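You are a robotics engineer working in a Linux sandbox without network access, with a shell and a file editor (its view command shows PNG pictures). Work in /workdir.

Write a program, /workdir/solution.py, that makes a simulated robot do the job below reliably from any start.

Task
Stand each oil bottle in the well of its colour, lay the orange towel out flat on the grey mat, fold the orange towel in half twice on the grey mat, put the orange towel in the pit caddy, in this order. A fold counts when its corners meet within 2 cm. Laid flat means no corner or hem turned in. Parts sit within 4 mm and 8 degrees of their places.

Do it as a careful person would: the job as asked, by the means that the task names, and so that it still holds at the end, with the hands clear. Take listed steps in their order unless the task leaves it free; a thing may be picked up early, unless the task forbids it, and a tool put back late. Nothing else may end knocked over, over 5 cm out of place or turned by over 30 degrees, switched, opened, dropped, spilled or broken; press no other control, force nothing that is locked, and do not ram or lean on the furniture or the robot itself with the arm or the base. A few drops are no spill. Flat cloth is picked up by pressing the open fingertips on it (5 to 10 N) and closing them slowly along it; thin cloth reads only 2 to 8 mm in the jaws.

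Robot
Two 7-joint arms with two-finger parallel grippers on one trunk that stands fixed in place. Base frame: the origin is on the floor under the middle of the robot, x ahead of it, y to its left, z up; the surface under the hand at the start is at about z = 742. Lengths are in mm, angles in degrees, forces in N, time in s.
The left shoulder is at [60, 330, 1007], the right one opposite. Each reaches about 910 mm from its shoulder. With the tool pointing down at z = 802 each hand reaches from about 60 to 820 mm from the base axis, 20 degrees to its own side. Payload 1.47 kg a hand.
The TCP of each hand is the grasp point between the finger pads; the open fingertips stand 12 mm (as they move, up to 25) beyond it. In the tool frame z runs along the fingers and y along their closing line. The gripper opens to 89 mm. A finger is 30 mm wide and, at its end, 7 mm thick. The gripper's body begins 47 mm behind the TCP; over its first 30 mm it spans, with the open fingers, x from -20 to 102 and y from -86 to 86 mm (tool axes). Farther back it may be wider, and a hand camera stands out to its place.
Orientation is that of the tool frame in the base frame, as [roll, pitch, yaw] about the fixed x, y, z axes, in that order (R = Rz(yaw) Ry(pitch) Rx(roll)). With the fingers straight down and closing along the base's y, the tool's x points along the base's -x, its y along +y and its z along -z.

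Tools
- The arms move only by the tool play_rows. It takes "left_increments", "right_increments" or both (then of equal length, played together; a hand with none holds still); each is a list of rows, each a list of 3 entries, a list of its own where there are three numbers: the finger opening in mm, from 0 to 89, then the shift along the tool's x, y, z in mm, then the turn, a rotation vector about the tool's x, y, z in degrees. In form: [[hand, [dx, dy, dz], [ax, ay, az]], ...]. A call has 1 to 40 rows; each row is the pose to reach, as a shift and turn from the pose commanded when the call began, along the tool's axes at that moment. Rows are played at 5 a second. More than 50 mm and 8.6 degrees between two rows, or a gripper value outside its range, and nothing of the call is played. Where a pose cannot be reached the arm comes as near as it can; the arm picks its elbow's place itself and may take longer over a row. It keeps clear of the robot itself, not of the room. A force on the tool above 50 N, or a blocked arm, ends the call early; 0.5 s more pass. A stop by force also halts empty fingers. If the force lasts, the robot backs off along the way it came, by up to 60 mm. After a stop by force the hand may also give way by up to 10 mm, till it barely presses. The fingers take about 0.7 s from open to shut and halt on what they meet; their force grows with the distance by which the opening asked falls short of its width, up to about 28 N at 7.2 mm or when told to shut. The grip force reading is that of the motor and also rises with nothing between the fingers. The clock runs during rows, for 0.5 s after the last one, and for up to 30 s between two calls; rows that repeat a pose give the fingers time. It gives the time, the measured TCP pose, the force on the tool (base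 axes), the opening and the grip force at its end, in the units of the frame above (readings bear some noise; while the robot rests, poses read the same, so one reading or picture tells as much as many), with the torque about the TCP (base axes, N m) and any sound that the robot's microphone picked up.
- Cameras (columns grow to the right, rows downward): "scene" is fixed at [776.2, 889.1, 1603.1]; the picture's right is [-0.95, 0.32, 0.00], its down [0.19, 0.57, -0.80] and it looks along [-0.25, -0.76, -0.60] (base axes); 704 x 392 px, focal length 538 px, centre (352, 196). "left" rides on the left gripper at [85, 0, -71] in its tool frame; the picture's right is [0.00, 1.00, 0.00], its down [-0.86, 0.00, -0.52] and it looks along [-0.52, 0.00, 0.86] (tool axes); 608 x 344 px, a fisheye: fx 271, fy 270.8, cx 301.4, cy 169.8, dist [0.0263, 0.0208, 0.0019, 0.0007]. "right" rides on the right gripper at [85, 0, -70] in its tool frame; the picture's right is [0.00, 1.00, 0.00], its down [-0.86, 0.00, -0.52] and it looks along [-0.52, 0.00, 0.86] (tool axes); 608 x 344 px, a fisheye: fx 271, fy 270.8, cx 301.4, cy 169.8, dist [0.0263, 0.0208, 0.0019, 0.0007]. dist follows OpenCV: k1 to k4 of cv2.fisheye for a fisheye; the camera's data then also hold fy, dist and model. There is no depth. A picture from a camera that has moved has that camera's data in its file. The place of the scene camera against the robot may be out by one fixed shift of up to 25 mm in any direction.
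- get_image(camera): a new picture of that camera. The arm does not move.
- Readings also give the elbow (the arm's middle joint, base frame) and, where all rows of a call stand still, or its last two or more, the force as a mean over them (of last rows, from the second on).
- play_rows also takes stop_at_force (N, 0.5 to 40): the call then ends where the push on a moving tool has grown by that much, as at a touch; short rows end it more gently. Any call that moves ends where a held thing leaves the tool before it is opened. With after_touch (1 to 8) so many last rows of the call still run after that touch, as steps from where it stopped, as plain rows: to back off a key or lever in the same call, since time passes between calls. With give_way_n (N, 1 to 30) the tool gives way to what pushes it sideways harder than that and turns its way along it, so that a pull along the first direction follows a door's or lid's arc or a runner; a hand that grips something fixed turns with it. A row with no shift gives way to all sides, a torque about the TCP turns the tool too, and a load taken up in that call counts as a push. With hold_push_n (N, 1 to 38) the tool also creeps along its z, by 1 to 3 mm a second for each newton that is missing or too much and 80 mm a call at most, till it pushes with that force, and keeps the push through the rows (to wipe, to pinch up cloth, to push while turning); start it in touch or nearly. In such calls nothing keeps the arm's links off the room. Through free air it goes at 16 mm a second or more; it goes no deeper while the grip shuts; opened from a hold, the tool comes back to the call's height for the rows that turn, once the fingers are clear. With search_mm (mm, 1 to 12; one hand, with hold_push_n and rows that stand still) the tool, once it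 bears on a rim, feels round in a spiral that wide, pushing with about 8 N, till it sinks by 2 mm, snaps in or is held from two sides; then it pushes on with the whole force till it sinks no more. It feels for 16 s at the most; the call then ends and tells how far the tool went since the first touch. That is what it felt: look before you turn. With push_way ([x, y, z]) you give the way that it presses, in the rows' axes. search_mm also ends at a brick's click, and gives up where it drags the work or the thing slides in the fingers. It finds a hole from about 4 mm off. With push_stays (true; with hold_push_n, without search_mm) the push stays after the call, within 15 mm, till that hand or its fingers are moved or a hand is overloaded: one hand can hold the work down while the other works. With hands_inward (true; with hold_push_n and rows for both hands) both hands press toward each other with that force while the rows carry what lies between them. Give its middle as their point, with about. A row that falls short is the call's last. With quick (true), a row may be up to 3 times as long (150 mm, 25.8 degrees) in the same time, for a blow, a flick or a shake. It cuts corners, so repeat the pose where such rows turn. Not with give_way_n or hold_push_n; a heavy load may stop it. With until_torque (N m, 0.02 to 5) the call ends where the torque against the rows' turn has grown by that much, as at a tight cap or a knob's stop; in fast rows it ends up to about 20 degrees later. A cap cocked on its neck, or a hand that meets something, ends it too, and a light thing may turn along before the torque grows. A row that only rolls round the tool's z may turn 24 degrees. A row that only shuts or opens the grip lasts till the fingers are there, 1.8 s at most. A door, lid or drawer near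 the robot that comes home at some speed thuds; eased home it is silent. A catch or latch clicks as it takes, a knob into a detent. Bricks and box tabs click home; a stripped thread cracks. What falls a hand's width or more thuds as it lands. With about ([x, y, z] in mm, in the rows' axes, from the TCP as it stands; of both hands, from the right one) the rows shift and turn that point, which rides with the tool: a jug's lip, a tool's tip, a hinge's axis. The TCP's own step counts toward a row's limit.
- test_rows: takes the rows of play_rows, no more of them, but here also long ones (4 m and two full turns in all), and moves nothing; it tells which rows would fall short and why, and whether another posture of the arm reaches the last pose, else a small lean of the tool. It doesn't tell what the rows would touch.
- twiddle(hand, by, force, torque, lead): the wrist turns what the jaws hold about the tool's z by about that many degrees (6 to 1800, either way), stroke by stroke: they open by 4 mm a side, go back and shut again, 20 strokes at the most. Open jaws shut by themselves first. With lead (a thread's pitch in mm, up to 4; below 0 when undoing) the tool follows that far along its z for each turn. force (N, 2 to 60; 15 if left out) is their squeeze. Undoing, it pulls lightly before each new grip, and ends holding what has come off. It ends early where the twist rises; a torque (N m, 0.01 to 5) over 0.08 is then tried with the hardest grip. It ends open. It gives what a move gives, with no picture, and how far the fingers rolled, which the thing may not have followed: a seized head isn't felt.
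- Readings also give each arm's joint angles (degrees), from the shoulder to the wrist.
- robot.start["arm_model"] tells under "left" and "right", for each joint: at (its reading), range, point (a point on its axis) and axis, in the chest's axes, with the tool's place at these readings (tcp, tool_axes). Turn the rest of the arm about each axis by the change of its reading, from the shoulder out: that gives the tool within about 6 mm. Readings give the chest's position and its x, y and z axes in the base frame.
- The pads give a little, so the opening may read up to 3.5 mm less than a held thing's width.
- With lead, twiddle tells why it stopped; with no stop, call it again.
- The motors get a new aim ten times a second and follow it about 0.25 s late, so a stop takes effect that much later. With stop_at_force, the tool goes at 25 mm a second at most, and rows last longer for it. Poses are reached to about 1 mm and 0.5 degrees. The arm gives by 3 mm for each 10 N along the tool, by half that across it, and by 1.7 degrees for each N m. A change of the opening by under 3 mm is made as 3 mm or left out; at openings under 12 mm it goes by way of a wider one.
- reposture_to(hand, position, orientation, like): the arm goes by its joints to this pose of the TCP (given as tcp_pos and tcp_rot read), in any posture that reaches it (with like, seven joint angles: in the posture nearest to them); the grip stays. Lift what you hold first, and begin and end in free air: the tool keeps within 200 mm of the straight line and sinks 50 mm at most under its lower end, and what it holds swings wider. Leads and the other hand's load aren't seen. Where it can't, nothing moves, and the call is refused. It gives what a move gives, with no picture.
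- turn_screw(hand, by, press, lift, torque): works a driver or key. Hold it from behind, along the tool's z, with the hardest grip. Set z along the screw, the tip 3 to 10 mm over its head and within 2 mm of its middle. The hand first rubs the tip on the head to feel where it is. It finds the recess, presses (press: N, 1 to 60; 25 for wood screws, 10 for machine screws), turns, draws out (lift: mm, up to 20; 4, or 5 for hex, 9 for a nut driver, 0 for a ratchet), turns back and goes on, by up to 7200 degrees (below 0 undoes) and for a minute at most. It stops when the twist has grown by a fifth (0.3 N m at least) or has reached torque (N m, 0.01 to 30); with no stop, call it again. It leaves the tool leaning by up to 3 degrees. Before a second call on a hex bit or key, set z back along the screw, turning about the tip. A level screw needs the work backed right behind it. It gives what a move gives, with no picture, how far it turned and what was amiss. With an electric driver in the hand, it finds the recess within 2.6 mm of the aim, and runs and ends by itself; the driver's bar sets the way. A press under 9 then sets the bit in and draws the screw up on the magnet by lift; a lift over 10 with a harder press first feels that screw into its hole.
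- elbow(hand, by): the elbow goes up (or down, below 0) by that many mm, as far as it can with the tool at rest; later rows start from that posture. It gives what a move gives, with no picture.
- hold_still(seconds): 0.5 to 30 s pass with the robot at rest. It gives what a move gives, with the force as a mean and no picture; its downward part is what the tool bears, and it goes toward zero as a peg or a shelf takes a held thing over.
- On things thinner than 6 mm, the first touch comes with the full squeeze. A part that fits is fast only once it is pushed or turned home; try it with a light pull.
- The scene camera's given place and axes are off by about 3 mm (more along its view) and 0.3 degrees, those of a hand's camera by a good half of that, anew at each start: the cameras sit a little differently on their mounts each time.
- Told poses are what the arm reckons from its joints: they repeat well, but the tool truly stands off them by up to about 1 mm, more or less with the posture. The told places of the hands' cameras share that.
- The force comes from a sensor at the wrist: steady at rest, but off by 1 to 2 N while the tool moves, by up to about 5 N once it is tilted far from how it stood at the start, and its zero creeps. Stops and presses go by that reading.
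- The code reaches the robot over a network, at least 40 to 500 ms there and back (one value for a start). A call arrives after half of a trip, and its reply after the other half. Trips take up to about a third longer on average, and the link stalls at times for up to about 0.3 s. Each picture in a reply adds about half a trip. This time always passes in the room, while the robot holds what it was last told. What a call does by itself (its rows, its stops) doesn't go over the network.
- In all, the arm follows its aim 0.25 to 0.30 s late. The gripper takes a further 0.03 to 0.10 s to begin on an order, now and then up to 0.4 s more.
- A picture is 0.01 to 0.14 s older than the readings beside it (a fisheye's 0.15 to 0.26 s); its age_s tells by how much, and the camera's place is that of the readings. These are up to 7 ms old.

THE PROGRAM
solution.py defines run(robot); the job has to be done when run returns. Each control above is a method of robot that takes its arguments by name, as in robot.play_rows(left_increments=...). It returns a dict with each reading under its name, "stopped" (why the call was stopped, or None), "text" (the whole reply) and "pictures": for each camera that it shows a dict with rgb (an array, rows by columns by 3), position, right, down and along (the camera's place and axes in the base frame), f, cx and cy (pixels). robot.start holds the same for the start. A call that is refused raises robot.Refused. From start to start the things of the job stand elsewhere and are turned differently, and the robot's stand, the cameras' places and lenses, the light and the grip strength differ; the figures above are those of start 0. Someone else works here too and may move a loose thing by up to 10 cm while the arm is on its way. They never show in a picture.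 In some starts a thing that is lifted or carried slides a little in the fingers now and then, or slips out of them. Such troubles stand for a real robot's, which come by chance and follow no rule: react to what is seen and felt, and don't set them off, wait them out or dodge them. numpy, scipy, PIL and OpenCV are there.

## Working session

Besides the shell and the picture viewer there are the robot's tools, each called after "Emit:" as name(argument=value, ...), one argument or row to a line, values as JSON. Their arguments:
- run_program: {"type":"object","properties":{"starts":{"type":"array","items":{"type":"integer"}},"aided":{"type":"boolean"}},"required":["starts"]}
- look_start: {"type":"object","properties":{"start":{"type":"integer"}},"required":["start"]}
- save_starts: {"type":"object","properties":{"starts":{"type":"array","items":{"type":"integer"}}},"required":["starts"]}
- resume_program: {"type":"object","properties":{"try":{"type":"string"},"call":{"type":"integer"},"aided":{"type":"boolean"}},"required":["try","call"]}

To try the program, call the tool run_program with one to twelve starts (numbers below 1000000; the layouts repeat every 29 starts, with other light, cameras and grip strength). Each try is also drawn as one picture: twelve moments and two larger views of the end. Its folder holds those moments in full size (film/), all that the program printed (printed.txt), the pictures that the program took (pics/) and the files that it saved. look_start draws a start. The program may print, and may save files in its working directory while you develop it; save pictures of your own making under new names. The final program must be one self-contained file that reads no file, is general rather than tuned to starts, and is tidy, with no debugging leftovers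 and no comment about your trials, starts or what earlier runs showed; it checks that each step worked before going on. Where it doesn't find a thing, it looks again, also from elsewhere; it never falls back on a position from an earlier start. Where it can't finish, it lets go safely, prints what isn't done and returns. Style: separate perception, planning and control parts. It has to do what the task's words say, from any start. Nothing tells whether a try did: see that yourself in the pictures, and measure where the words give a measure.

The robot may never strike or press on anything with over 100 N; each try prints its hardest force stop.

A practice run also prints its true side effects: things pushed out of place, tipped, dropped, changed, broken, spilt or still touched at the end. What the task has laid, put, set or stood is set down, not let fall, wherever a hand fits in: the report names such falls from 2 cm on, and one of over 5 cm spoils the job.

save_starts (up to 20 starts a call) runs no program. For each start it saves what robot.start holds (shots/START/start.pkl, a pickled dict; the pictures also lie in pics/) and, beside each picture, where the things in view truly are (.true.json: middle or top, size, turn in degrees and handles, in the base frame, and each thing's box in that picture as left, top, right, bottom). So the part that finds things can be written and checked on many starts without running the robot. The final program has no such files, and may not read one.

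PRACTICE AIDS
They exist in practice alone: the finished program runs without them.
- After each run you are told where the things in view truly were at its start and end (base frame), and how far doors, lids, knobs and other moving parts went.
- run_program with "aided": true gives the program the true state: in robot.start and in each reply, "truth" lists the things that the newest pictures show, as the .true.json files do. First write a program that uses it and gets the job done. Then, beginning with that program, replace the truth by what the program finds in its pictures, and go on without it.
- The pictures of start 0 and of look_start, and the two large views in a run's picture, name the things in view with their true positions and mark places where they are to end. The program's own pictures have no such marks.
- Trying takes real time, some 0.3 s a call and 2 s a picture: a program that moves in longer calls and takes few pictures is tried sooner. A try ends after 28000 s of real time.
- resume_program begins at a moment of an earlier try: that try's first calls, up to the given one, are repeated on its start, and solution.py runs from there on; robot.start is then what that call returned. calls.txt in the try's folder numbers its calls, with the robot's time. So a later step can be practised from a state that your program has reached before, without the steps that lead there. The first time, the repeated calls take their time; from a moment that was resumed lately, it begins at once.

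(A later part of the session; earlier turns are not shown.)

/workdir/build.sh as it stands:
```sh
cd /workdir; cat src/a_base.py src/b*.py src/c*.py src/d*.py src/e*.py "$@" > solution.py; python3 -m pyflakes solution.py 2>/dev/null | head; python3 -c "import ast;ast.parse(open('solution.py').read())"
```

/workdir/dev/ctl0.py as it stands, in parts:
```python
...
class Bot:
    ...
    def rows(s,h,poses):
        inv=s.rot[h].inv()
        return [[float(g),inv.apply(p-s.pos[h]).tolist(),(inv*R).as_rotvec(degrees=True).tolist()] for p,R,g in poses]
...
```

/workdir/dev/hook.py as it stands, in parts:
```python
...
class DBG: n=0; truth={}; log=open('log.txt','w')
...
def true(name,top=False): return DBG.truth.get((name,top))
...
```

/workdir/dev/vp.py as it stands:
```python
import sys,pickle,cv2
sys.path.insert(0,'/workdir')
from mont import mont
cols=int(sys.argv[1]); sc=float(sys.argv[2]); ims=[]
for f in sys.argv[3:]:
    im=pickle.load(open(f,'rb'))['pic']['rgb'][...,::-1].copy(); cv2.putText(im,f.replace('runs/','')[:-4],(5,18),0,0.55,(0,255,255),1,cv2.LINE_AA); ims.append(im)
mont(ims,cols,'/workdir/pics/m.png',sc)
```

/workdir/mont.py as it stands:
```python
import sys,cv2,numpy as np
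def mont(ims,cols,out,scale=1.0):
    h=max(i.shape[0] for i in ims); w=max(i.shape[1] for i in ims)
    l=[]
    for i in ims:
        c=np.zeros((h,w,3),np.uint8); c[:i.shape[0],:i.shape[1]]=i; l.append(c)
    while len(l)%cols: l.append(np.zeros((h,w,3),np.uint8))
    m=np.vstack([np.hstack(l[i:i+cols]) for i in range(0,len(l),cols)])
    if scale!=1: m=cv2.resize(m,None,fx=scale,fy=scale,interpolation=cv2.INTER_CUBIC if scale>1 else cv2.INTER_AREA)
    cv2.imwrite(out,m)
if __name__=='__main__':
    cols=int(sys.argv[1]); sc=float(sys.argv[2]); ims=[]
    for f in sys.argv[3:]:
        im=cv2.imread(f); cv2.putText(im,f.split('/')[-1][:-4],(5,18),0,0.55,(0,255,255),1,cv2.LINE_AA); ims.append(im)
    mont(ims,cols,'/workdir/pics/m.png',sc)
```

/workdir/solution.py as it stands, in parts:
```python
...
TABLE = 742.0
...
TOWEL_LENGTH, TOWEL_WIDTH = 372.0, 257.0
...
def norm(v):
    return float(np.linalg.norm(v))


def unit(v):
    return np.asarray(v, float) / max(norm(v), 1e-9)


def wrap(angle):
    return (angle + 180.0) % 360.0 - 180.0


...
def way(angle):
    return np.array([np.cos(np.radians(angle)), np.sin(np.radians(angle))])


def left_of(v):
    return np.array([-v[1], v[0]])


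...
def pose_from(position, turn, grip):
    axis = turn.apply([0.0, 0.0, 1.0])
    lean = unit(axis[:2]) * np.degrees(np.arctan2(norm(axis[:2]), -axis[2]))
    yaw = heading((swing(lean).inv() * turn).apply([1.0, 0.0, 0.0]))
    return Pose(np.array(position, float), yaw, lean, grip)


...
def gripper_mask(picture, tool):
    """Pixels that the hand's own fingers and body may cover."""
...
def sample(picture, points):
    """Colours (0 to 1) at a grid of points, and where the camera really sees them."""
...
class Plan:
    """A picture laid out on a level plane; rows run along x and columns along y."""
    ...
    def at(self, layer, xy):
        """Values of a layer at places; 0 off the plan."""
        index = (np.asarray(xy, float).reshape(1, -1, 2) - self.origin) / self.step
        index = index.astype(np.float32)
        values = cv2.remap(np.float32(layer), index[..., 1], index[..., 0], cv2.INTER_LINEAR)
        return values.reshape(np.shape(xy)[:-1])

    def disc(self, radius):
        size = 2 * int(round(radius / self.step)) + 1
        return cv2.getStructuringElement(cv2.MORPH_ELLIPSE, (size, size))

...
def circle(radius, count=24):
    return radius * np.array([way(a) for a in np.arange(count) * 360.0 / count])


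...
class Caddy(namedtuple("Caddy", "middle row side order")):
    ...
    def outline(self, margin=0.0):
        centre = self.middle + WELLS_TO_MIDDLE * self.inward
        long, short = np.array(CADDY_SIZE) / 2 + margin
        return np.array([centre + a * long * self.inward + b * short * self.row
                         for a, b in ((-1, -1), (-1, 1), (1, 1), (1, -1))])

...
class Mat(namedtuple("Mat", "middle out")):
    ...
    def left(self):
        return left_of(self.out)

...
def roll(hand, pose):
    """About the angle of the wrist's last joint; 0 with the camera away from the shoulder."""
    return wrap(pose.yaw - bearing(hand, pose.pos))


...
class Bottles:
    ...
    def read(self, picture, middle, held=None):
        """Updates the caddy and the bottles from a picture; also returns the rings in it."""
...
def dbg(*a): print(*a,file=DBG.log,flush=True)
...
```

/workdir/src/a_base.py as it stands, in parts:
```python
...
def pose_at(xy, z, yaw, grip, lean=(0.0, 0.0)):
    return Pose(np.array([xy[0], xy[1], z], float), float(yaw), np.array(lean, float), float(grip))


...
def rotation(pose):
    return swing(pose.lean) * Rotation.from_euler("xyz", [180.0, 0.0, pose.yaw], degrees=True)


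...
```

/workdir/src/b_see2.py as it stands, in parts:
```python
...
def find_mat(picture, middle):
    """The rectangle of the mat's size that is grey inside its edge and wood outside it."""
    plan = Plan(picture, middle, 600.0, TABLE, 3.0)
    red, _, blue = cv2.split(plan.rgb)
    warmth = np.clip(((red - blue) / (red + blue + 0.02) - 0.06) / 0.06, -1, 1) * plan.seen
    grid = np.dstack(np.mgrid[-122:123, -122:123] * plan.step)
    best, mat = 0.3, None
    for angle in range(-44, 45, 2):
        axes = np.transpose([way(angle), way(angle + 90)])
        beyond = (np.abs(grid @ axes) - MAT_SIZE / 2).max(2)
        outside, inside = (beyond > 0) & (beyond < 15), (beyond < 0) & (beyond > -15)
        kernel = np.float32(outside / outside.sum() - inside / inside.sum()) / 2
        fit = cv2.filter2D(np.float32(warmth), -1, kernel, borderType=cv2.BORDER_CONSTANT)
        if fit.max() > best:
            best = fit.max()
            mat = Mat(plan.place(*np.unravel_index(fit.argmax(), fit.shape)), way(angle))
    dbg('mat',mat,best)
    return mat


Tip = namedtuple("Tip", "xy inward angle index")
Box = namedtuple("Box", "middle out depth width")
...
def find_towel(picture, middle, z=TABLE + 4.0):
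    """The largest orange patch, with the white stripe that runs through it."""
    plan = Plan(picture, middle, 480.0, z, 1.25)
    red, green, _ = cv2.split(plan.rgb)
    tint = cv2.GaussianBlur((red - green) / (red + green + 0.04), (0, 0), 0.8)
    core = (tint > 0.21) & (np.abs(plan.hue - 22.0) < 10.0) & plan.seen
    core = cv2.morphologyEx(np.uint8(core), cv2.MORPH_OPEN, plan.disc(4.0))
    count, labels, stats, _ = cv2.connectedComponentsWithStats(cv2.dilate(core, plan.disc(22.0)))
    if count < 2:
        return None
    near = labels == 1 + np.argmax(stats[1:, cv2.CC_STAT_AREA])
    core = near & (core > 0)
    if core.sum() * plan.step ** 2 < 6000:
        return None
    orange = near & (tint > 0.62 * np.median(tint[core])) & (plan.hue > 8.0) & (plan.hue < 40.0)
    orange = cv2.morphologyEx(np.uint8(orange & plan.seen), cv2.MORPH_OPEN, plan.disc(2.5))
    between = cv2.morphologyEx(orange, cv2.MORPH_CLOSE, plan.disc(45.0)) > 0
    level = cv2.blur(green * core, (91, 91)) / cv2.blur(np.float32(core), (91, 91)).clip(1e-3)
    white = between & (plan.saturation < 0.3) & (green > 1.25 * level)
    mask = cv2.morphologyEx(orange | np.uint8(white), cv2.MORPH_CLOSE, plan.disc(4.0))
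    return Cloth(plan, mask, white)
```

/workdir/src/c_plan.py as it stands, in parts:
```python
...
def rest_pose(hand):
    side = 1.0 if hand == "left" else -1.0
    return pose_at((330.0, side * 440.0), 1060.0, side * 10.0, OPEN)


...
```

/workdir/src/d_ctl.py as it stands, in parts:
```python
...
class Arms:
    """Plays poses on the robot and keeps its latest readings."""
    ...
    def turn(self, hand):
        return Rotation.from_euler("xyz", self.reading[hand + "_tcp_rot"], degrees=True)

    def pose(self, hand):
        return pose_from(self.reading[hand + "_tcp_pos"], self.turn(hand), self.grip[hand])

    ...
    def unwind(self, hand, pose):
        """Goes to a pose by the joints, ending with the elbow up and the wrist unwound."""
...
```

View /workdir/pics/m.png

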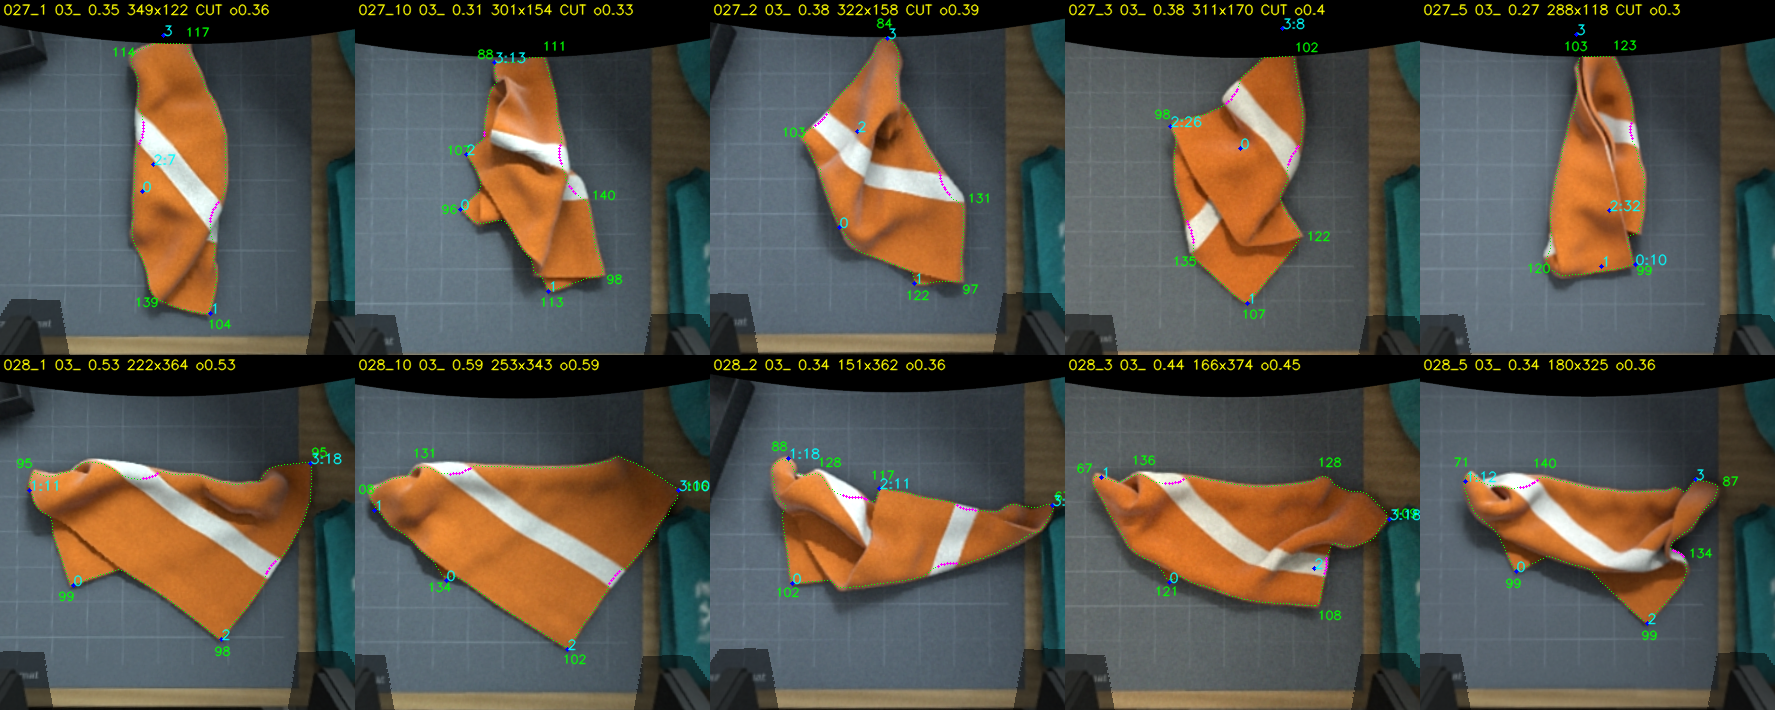

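```bash
cd /workdir && cat > dev/e33.py <<'EOF'
def run(robot):
    A=Arms(robot)
    A.unwind('right',rest_pose('right')); A.unwind('left',rest_pose('left'))
    def test(rows):
        o={}
        for hand in rows[0]:
            back, start = A.turn(hand).inv(), A.pose(hand).pos
            o[hand + "_increments"] = [[float(row[hand].grip),back.apply(row[hand].pos - start).tolist(),(back * rotation(row[hand])).as_rotvec(degrees=True).tolist()] for row in rows]
        t=time.time(); r=robot._r.test_rows(**o); print({k:v for k,v in r.items() if k!='text'} if DBG.n==0 else '', r['text'][:600],round(time.time()-t,1)); DBG.n=1
    import time
    for (l,r,yl,yr) in [((400,-100),(400,-320),0,0),((400,-100),(400,-220),0,0),((340,-250),(560,-330),-45,-45),((205,252),(400,0),0,0),((700,-250),(400,-400),0,0)]:
        test([{'left':pose_at(l,z,yl,56),'right':pose_at(r,z,yr,56)} for z in (950,767)])
EOF
sh build.sh dev/e33.py dev/hook.py; python3 - <<'EOF'
import json,glob
s=set()
for f in glob.glob('/workdir/shots/*/pics/*.true.json'):
    d=json.load(open(f))
    for t in (d if isinstance(d,list) else d.get('things',[])):
        if t['name']=='orange towel': s.add(str({k:v for k,v in t.items() if k in('size','flat_size')})); k=t
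print(len(s),list(s)[:5],k)
EOF
```

```text
1 ['{}'] {'name': 'orange towel', 'centre': [299.0, 170.0, 761.0], 'corners': [[244.0, 275.0, 744.0], [247.0, 35.0, 744.0], [285.0, 30.0, 743.0], [347.0, 253.0, 752.0]], 'top_z': 812.0, 'own_corners': [[310.0, 162.0, 743.0], [404.0, 188.0, 754.0], [360.0, 228.0, 771.0], [285.0, 30.0, 743.0]], 'lies_open': 0.27, 'box': [207, -5, 397, 107]}
```

Emit:
run_program(
  starts=[0],
  aided=true,
)

```text
start 0: the program ran to its end; ended at 8 s after 7 calls; force stops 0; side effects: none; picture: runs/030_start0/film.png
truly, at the start (base frame, mm): pit caddy middle [676.0, 47.0, 760.0], turned -89.0 degrees; green capped oil middle [625.0, -11.0, 791.0], turned -89.0 degrees; yellow capped oil middle [622.0, 101.0, 791.0], turned -89.0 degrees; red capped oil middle [674.0, 19.0, 791.0], turned -89.0 degrees; blue capped oil middle [624.0, 45.0, 791.0], turned -89.0 degrees; purple capped oil middle [673.0, 75.0, 791.0], turned -89.0 degrees; orange towel middle [386.0, 120.0, 760.0], its own corners [[385.0, 91.0, 743.0], [489.0, 131.0, 750.0], [405.0, 220.0, 757.0], [407.0, 7.0, 743.0]], 27% lying open; grey mat top [565.0, -305.0, 741.0], turned 90.0 degrees; pit caddy top [696.0, 47.0, 744.0], turned 91.0 degrees; brown spares carton right bottom flap middle [599.0, 415.0, 744.0], turned to -0.0 degrees (shut 90.0, open 0.0); red tape gun middle [724.0, 252.0, 769.0], turned 10.0 degrees
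truly, at the end (base frame, mm): pit caddy middle [676.0, 47.0, 760.0], turned -89.0 degrees; green capped oil middle [625.0, -11.0, 791.0], turned -89.0 degrees; yellow capped oil middle [622.0, 101.0, 791.0], turned -89.0 degrees; red capped oil middle [674.0, 19.0, 791.0], turned -89.0 degrees; blue capped oil middle [624.0, 45.0, 791.0], turned -89.0 degrees; purple capped oil middle [673.0, 75.0, 791.0], turned -89.0 degrees; orange towel middle [386.0, 120.0, 760.0], its own corners [[385.0, 91.0, 743.0], [489.0, 131.0, 750.0], [405.0, 220.0, 757.0], [407.0, 7.0, 743.0]], 27% lying open; grey mat top [565.0, -305.0, 741.0], turned 90.0 degrees; pit caddy top [696.0, 47.0, 744.0], turned 91.0 degrees; folded club t-shirt middle [445.0, -655.0, 771.0], turned -89.0 degrees; folded club t-shirt middle [455.0, -650.0, 750.0], turned -91.0 degrees; brown spares carton back bottom flap middle [595.0, 445.0, 751.0], turned to 0.0 degrees (shut 90.0, open 0.0); brown spares carton front bottom flap middle [595.0, 585.0, 742.0], turned to 0.0 degrees (shut 90.0, open 0.0); brown spares carton left bottom flap middle [599.0, 615.0, 748.0], turned to 0.0 degrees (shut 90.0, open 0.0)
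truly, parts that move: brown spares carton right bottom flap turns from 90 (shut) to 0 (open) degrees: -0 at the start, -0 to -0 on the way, -0 at the end; brown spares carton back bottom flap turns from 90 (shut) to 0 (open) degrees: 0 at the start, 0 to 0 on the way, 0 at the end; brown spares carton front bottom flap turns from 90 (shut) to 0 (open) degrees: 0 at the start, 0 to 0 on the way, 0 at the end; brown spares carton left bottom flap turns from 90 (shut) to 0 (open) degrees: 0 at the start, 0 to 0 on the way, 0 at the end
], 'yaw': -89.0, 'tilt': 0, 'foot_top_z': [744.0, 839.0]}, {'name': 'blue capped oil', 'centre': [624.0, 45.0, 791.0], 'size': [26.0, 26.0, 95.0], 'yaw': -89.0, 'tilt': 0, 'foot_top_z': [744.0, 839.0]}, {'name': 'purple capped oil', 'centre': [673.0, 75.0, 791.0], 'size': [26.0, 26.0, 95.0], 'yaw': -89.0, 'tilt': 0, 'foot_top_z': [744.0, 839.0]}, {'name': 'orange towel', 'centre': [386.0, 120.0, 760.0], 'corners': [[333.0, 3.0, 753.0], [407.0, 7.0, 743.0], [489.0, 131.0, 750.0], [336.0, 226.0, 743.0]], 'top_z': 803.0, 'own_corners': [[385.0, 91.0, 743.0], [489.0, 131.0, 750.0], [405.0, 220.0, 757.0], [407.0, 7.0, 743.0]], 'lies_open': 0.27}, {'name': 'grey mat', 'top': [565.0, -305.0, 741.0], 'size': [474.0, 494.0], 'yaw': 90.0}, {'name': 'pit caddy', 'top': [696.0, 47.0, 744.0], 'size': [176.0, 226.0], 'yaw': 91.0}, {'name': 'folded club t-shirt', 'centre': [445.0, -655.0, 771.0], 'size': [189.0, 229.0, 21.0], 'yaw': -89.0, 'tilt': 0, 'foot_top_z': [761.0, 782.0]}, {'name': 'folded club t-shirt', 'centre': [455.0, -650.0, 750.0], 'size': [189.0, 229.0, 21.0], 'yaw': -91.0, 'tilt': 0, 'foot_top_z': [738.0, 762.0]}, {'name': 'brown spares carton back bottom flap', 'centre': [595.0, 445.0, 751.0], 'handles': [[568.0, 413.0, 751.0]], 'moves':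 'turns', 'axis': [0.0, -1.0, 0.0], 'pivot': [631.0, 445.0, 751.0], 'now': 0.0, 'shut_open': [90.0, 0.0]}, {'name': 'brown spares carton right bottom flap', 'centre': [599.0, 415.0, 744.0], 'handles': [[572.0, 438.0, 743.0]], 'moves': 'turns', 'axis': [0.0, 1.0, -0.03], 'pivot': [635.0, 415.0, 744.0], 'now': -0.0, 'shut_open': [90.0, 0.0]}, {'name': 'brown spares carton front bottom flap', 'centre': [595.0, 585.0, 742.0], 'handles': [[568.0, 618.0, 742.0]], 'moves': 'turns', 'axis': [0.0, 1.0, 0.0], 'pivot': [631.0, 585.0, 742.0], 'now': 0.0, 'shut_open': [90.0, 0.0]}, {'name': 'brown spares carton left bottom flap', 'centre': [599.0, 615.0, 748.0], 'handles': [[572.0, 593.0, 749.0]], 'moves': 'turns', 'axis': [0.0, -1.0, 0.03], 'pivot': [635.0, 615.0, 748.0], 'now': 0.0, 'shut_open': [90.0, 0.0]}], 'pictures': {}} every row is in reach 0.4
 every row is in reach 0.2
 every row is in reach 0.2
 left hand would fall short: row 2 (row 2: joint 2, 4 at its end (1 is at the shoulder); short by 33.0 mm and 0.0 degrees; another posture of the arm reaches the last pose) 0.6
 left hand would fall short: row 1, 2 (row 1: the arm is stretched; short by 192.0 mm and 3.0 degrees; no clear posture reaches the last pose from here) 0.8
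```

```bash
cd /workdir && cat dev/data.py; ls shots | wc -l; cat > dev/tint.py <<'EOF'
import sys,glob,pickle,os; sys.path.insert(0,'/workdir'); os.chdir('/tmp')
from solution import *
rows=[]
for f in sorted(glob.glob('/workdir/shots/*/start.pkl'),key=lambda f:int(f.split('/')[-2])):
    s=pickle.load(open(f,'rb')); n=f.split('/')[-2]
    import json
    tr=json.load(open(glob.glob(os.path.dirname(f)+'/pics/*left.true.json')[0])); tr=tr if isinstance(tr,list) else tr['things']
    t=[t for t in tr if t['name']=='orange towel']
    if not t: print(n,'none'); continue
    p=dict(s['pictures']['left'])
    for k in ('position','right','down','along'): p[k]=np.array(p[k],float)
    p['rgb']=np.ascontiguousarray(p['rgb'],np.uint8)
    p['covered']=gripper_mask(p,pose_from(s['left_tcp_pos'],Rotation.from_euler('xyz',s['left_tcp_rot'],degrees=True),89))
    plan=Plan(p,t[0]['centre'][:2],250,752,2.0); r,g,b=cv2.split(plan.rgb); tint=(r-g)/(r+g+.04)
    d=np.linalg.norm(plan.xy-t[0]['centre'][:2],axis=2)
    a=(d<70)&plan.seen&(plan.saturation>0.4); w=(d>150)&plan.seen&(plan.saturation>0.15)&(plan.hue>20)&(plan.hue<60)
    if a.sum()<50: print(n,'unseen'); continue
    rows.append([int(n),np.median(tint[a]),np.percentile(tint[a],15),np.median(plan.hue[a]),np.median(plan.saturation[a]),np.median(tint[w]),np.percentile(tint[w],90),np.median(plan.hue[w]),np.median(plan.saturation[w])])
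rows=np.array(rows); np.set_printoptions(precision=2,suppress=True,linewidth=150); print(len(rows)); print(np.nanmin(rows,0)); print(np.nanmedian(rows,0)); print(np.nanmax(rows,0)); print(rows[np.argsort(rows[:,1])[:5]])
EOF
python3 dev/tint.py
```

```text
import json,glob,pickle,numpy as np,cv2
def load_png(f):
    j=json.load(open(f[:-4]+'.json')); j['rgb']=cv2.imread(f)[...,::-1].copy(); return j
def things(truth): return {(t['name'],'top' in t):t for t in truth}
def starts():
    for s in range(29):
        d=pickle.load(open(f'/workdir/shots/{s}/start.pkl','rb')); T={}
        for f in glob.glob(f'/workdir/shots/{s}/pics/*.true.json'):
            j=json.load(open(f)); T.update(things(j if isinstance(j,list) else j.get('things',j)))
        yield s,d['pictures'],T
29
2 unseen
5 unseen
7 unseen
26
[ 0.    0.23  0.13 23.23  0.65  0.04  0.05 34.29  0.27]
[15.5   0.26  0.19 25.18  0.73  0.06  0.08 38.4   0.33]
[28.    0.31  0.25 27.72  0.81  0.1   0.12 43.85  0.44]
[[21.    0.23  0.18 27.72  0.69  0.06  0.07 38.63  0.33]
 [ 6.    0.23  0.19 25.38  0.66  0.05  0.07 37.5   0.27]
 [10.    0.23  0.13 24.22  0.65  0.05  0.07 40.31  0.28]
 [16.    0.24  0.18 25.56  0.68  0.06  0.08 37.74  0.33]
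 [25.    0.24  0.19 27.67  0.73  0.05  0.07 41.74  0.3 ]]
```

```bash
cd /workdir && python3 - <<'EOF'
import re
s=open('src/b_see2.py').read()
s=s.replace("""    core = (tint > 0.21) & (np.abs(plan.hue - 22.0) < 10.0) & plan.seen
""","""    core = (tint > 0.175) & (np.abs(plan.hue - 23.0) < 9.0) & (plan.saturation > 0.55) & plan.seen
""")
s=s.replace("    if core.sum() * plan.step ** 2 < 6000:","    if core.sum() * plan.step ** 2 < 9000:")
s=s.replace("    dbg('mat',mat,best)\n","")
open('src/b_see2.py','w').write(s)
EOF
sh build.sh; cat > dev/chk_t.py <<'EOF'
import sys,glob,pickle,os; sys.path.insert(0,'/workdir'); os.chdir('/tmp')
from solution import *
n=bad=0
for f in sorted(glob.glob('/workdir/runs/02[3-9]*/v_0[1-4]*.pkl')):
    d=pickle.load(open(f,'rb')); p=d['pic']
    if 'covered' not in p: continue
    t=[t for t in d['truth'] if t['name']=='orange towel']; c=find_towel(p,p['position'][:2]); n+=1
    if c and (not t or norm(c.middle-t[0]['centre'][:2])>70): print(f[-35:],'found',c.middle.round(),round(c.spread,2),c.whole,t and t[0]['centre'])
    if t and not c and sample(p,np.array([[t[0]['centre']]]))[1].all(): print(f[-35:],'missed',t[0]['box'])
print(n)
EOF
time python3 dev/chk_t.py | tail -30
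```

```text
Traceback (most recent call last):
  File "/workdir/dev/chk_t.py", line 9, in <module>
    if t and not c and sample(p,np.array([[t[0]['centre']]]))[1].all(): print(f[-35:],'missed',t[0]['box'])
                                                                                               ~~~~^^^^^^^
KeyError: 'box'

real	0m2.016s
user	0m1.712s
sys	0m0.374s
```

```bash
cd /workdir && sed -i "s/t\[0\]\['box'\])/project(p,t[0]['centre']).round())/" dev/chk_t.py; time python3 dev/chk_t.py | tail -30
```

```text
rkdir/runs/024_start7/v_04_left.pkl missed [282. 261.]
kdir/runs/026_start10/v_03_left.pkl missed [306. 316.]
dir/runs/026_start14/v_01_right.pkl missed [ 58. 207.]
rkdir/runs/026_start3/v_02_left.pkl found [742. 273.] 0.18 True [344.0, 18.0, 761.0]
rkdir/runs/026_start3/v_03_left.pkl found [753. 283.] 0.24 True [344.0, 18.0, 761.0]
kdir/runs/026_start4/v_01_right.pkl missed [ 93. 253.]
kdir/runs/026_start6/v_01_right.pkl missed [ 72. 227.]
kdir/runs/027_start1/v_01_right.pkl missed [121. 243.]
dir/runs/029_start14/v_01_right.pkl missed [ 58. 207.]
kdir/runs/029_start4/v_01_right.pkl missed [ 93. 253.]
120
real	0m19.608s
user	0m16.641s
sys	0m2.756s
```

```bash
cd /workdir && python3 dev/vp.py 2 1 runs/026_start3/v_02_left.pkl runs/026_start3/v_03_left.pkl runs/026_start3/v_01_right.pkl runs/026_start14/v_01_right.pkl
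```

```text
(no output)
```

View /workdir/pics/m.png

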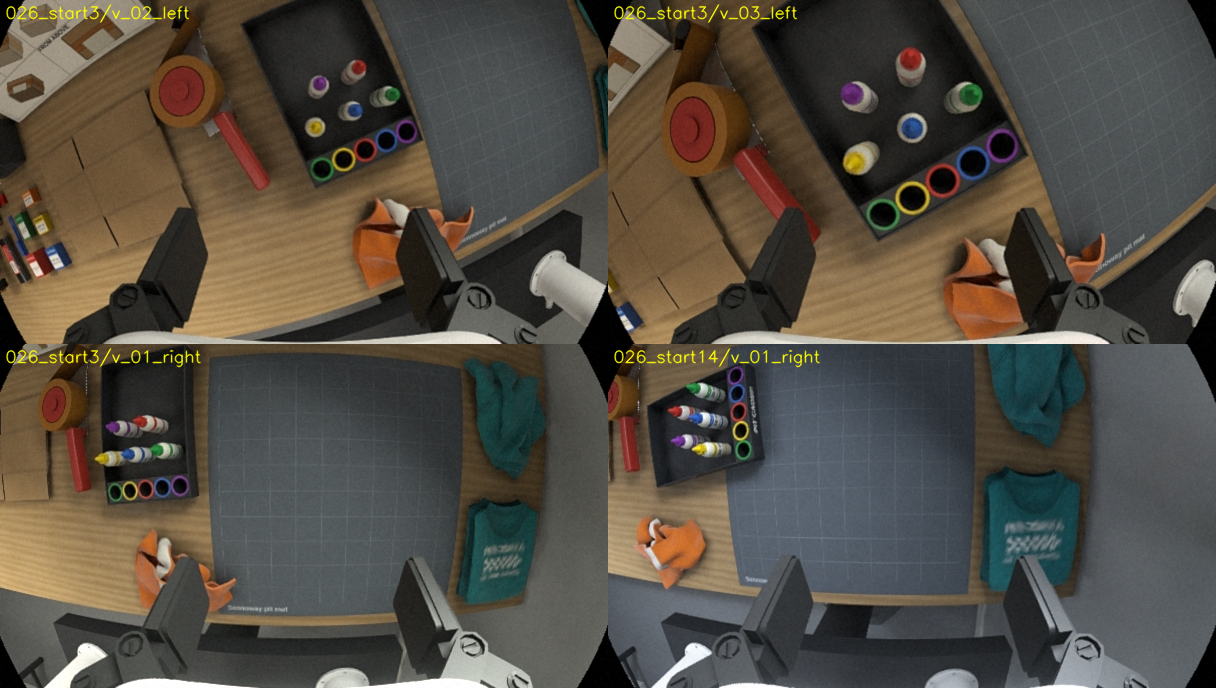

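```bash
cd /workdir && python3 - <<'EOF'
s=open('src/b_see2.py').read()
a=s.index('Tip = namedtuple'); s=s[:a]+'''Tip = namedtuple("Tip", "xy inward angle shading index")
Box = namedtuple("Box", "middle out depth width")


def fit_line(points):
    """A point on the line through points, and its direction from the first to the last."""
    direction = np.linalg.svd(points - points.mean(0), full_matrices=False)[2][0]
    return points.mean(0), direction * np.sign(direction @ (points[-1] - points[0]))


def crossing(a, b):
    return a[0] + a[1] * (left_of(b[1]) @ (b[0] - a[0])) / (left_of(b[1]) @ a[1])


class Cloth:
    """The towel's outline, counterclockwise with a point every PITCH mm."""

    PITCH = 2.0

    def __init__(self, plan, mask, white):
        contour = max(cv2.findContours(mask, cv2.RETR_EXTERNAL, cv2.CHAIN_APPROX_NONE)[0], key=len)
        points = plan.origin + plan.step * contour[:, 0, ::-1]
        points = np.mean([np.roll(points, k, 0) for k in range(-2, 3)], axis=0)
        if cv2.contourArea(np.float32(points), True) < 0:
            points = points[::-1]
        run = np.cumsum(np.linalg.norm(points - np.roll(points, 1, 0), axis=1))
        marks = np.arange(run[0], run[-1], self.PITCH)
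        self.outline = np.transpose([np.interp(marks, run, column) for column in points.T])
        self.area = cv2.contourArea(np.float32(self.outline))
        self.spread = self.area / (TOWEL_LENGTH * TOWEL_WIDTH)
        self.middle = plan.xy[mask > 0].mean(0)
        tangent = np.roll(self.outline, -3, 0) - np.roll(self.outline, 3, 0)
        normal = tangent[:, ::-1] * [-1, 1] / np.linalg.norm(tangent, axis=1)[:, None].clip(1e-6)
        self.striped = plan.at(white, self.outline + 8.0 * normal) > 0.5
        self.whole = plan.at(plan.seen, self.outline - 5.0 * normal).min() > 0.5
        inner = cv2.erode(mask, plan.disc(5.0)) > 0
        self.places = plan.xy[inner]
        self.shades = np.log(cv2.GaussianBlur(plan.rgb[..., 1], (0, 0), 1.2)[inner] + 0.02)

    def run(self, first, last):
        """Indices of the outline from one index to another."""
        count = len(self.outline)
        return (first + np.arange((last - first) % count + 1)) % count

    def shading(self, xy, radius=55.0):
        """How unevenly the cloth is lit round a place; low where it lies flat in one layer."""
        near = np.linalg.norm(self.places - xy, axis=1) < radius
        if near.sum() < 50:
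            return 1.0
        terms = np.column_stack([self.places[near] - xy, np.ones(near.sum())])
        shades = self.shades[near]
        return float(np.std(shades - terms @ np.linalg.lstsq(terms, shades, rcond=None)[0]))

    def tips(self):
        """The corners of the outline, in their order along it."""
        ahead = np.roll(self.outline, -11, 0) - self.outline
        behind = np.roll(self.outline, 11, 0) - self.outline
        angles = np.degrees(np.arctan2(behind[:, 1], behind[:, 0])
                            - np.arctan2(ahead[:, 1], ahead[:, 0])) % 360
        least = np.min([np.roll(angles, k) for k in range(-9, 10)], axis=0)
        return [Tip(self.outline[i], unit(unit(ahead[i]) + unit(behind[i])), angles[i],
                    self.shading(self.outline[i]), i)
                for i in np.flatnonzero((angles == least) & (angles < 145))]

    def box(self, out):
        """The least rectangle round the outline; its `out` is the side nearest to that given."""
        angle = cv2.minAreaRect(np.float32(self.outline))[2]
        out = max((way(angle + 90 * k) for k in range(4)), key=lambda side: side @ out)
        axes = np.array([out, left_of(out)])
        low, high = np.percentile(self.outline @ axes.T, [2, 98], axis=0)
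        return Box((low + high) / 2 @ axes, out, *(high - low))


def find_towel(picture, middle, z=TABLE + 4.0):
    """The largest orange patch, with the white stripe that runs through it."""
    plan = Plan(picture, middle, 480.0, z, 1.25)
    red, green, _ = cv2.split(plan.rgb)
    tint = cv2.GaussianBlur((red - green) / (red + green + 0.04), (0, 0), 0.8)
    vivid = (tint > 0.175) & (plan.saturation > 0.55) & plan.seen
    core = np.uint8(vivid & (np.abs(plan.hue - 23.0) < 9.0))
    core = cv2.morphologyEx(core, cv2.MORPH_OPEN, plan.disc(4.0))
    count, labels = cv2.connectedComponents(cv2.dilate(core, plan.disc(22.0)))
    areas = np.bincount(labels[core > 0], minlength=count) * plan.step ** 2
    reds = np.bincount(labels[vivid & (np.abs(wrap(plan.hue)) < 8.0)], minlength=count)
    areas[reds * plan.step ** 2 > 0.15 * areas] = 0.0        # the tape gun's roll has a red hub
    if areas.max() < 9000.0:
        return None
    near = labels == areas.argmax()
    core = near & (core > 0)
    orange = near & (tint > 0.62 * np.median(tint[core])) & (plan.hue > 8.0) & (plan.hue < 40.0)
    orange = cv2.morphologyEx(np.uint8(orange & plan.seen), cv2.MORPH_OPEN, plan.disc(2.5))
    between = cv2.morphologyEx(orange, cv2.MORPH_CLOSE, plan.disc(45.0)) > 0
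    level = cv2.blur(green * core, (91, 91)) / cv2.blur(np.float32(core), (91, 91)).clip(1e-3)
    white = between & (plan.saturation < 0.3) & (green > 1.25 * level)
    mask = cv2.morphologyEx(orange | np.uint8(white), cv2.MORPH_CLOSE, plan.disc(4.0))
    return Cloth(plan, mask, white)


'''
open('src/b_see2.py','w').write(s)
EOF
sh build.sh; python3 dev/chk_t.py | grep found; cat > dev/tips.py <<'EOF'
import sys,glob,pickle,os; sys.path.insert(0,'/workdir'); os.chdir('/tmp')
from solution import *
T=[];F=[]
for f in sorted(sum([glob.glob('/workdir/runs/'+a) for a in sys.argv[1:]],[])):
    d=pickle.load(open(f,'rb')); p=d['pic']
    t=[t for t in d['truth'] if t['name']=='orange towel']; c=find_towel(p,p['position'][:2])
    if not(c and t and c.whole): continue
    oc=np.array(t[0]['own_corners'])
    for k in c.tips():
        dd=np.linalg.norm(oc[:,:2]-k.xy,axis=1); i=dd.argmin()
        (T if dd[i]<30 else F).append((k.angle,k.shading,dd[i],oc[i,2]-742))
im=np.full((500,800,3),255,np.uint8)
for L,col in((F,(0,0,255)),(T,(0,150,0))):
    for a,s,d,z in L: cv2.circle(im,(int((a-50)*8),int(490-np.log(max(s,.01)/.01)*120)),4,col if L is F or (d<8 and z<5) else (255,120,0),-1 )
for a in range(60,150,10): cv2.putText(im,str(a),((a-50)*8-10,495),0,.4,(0,0,0))
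for s in (.02,.04,.08,.16,.32): cv2.putText(im,str(s),(0,int(490-np.log(s/.01)*120)),0,.4,(0,0,0))
cv2.imwrite('/workdir/pics/m.png',im); print(len(T),len(F))
EOF
python3 dev/tips.py '02[789]*/v_0[23]*'
```

```text
79 54
```

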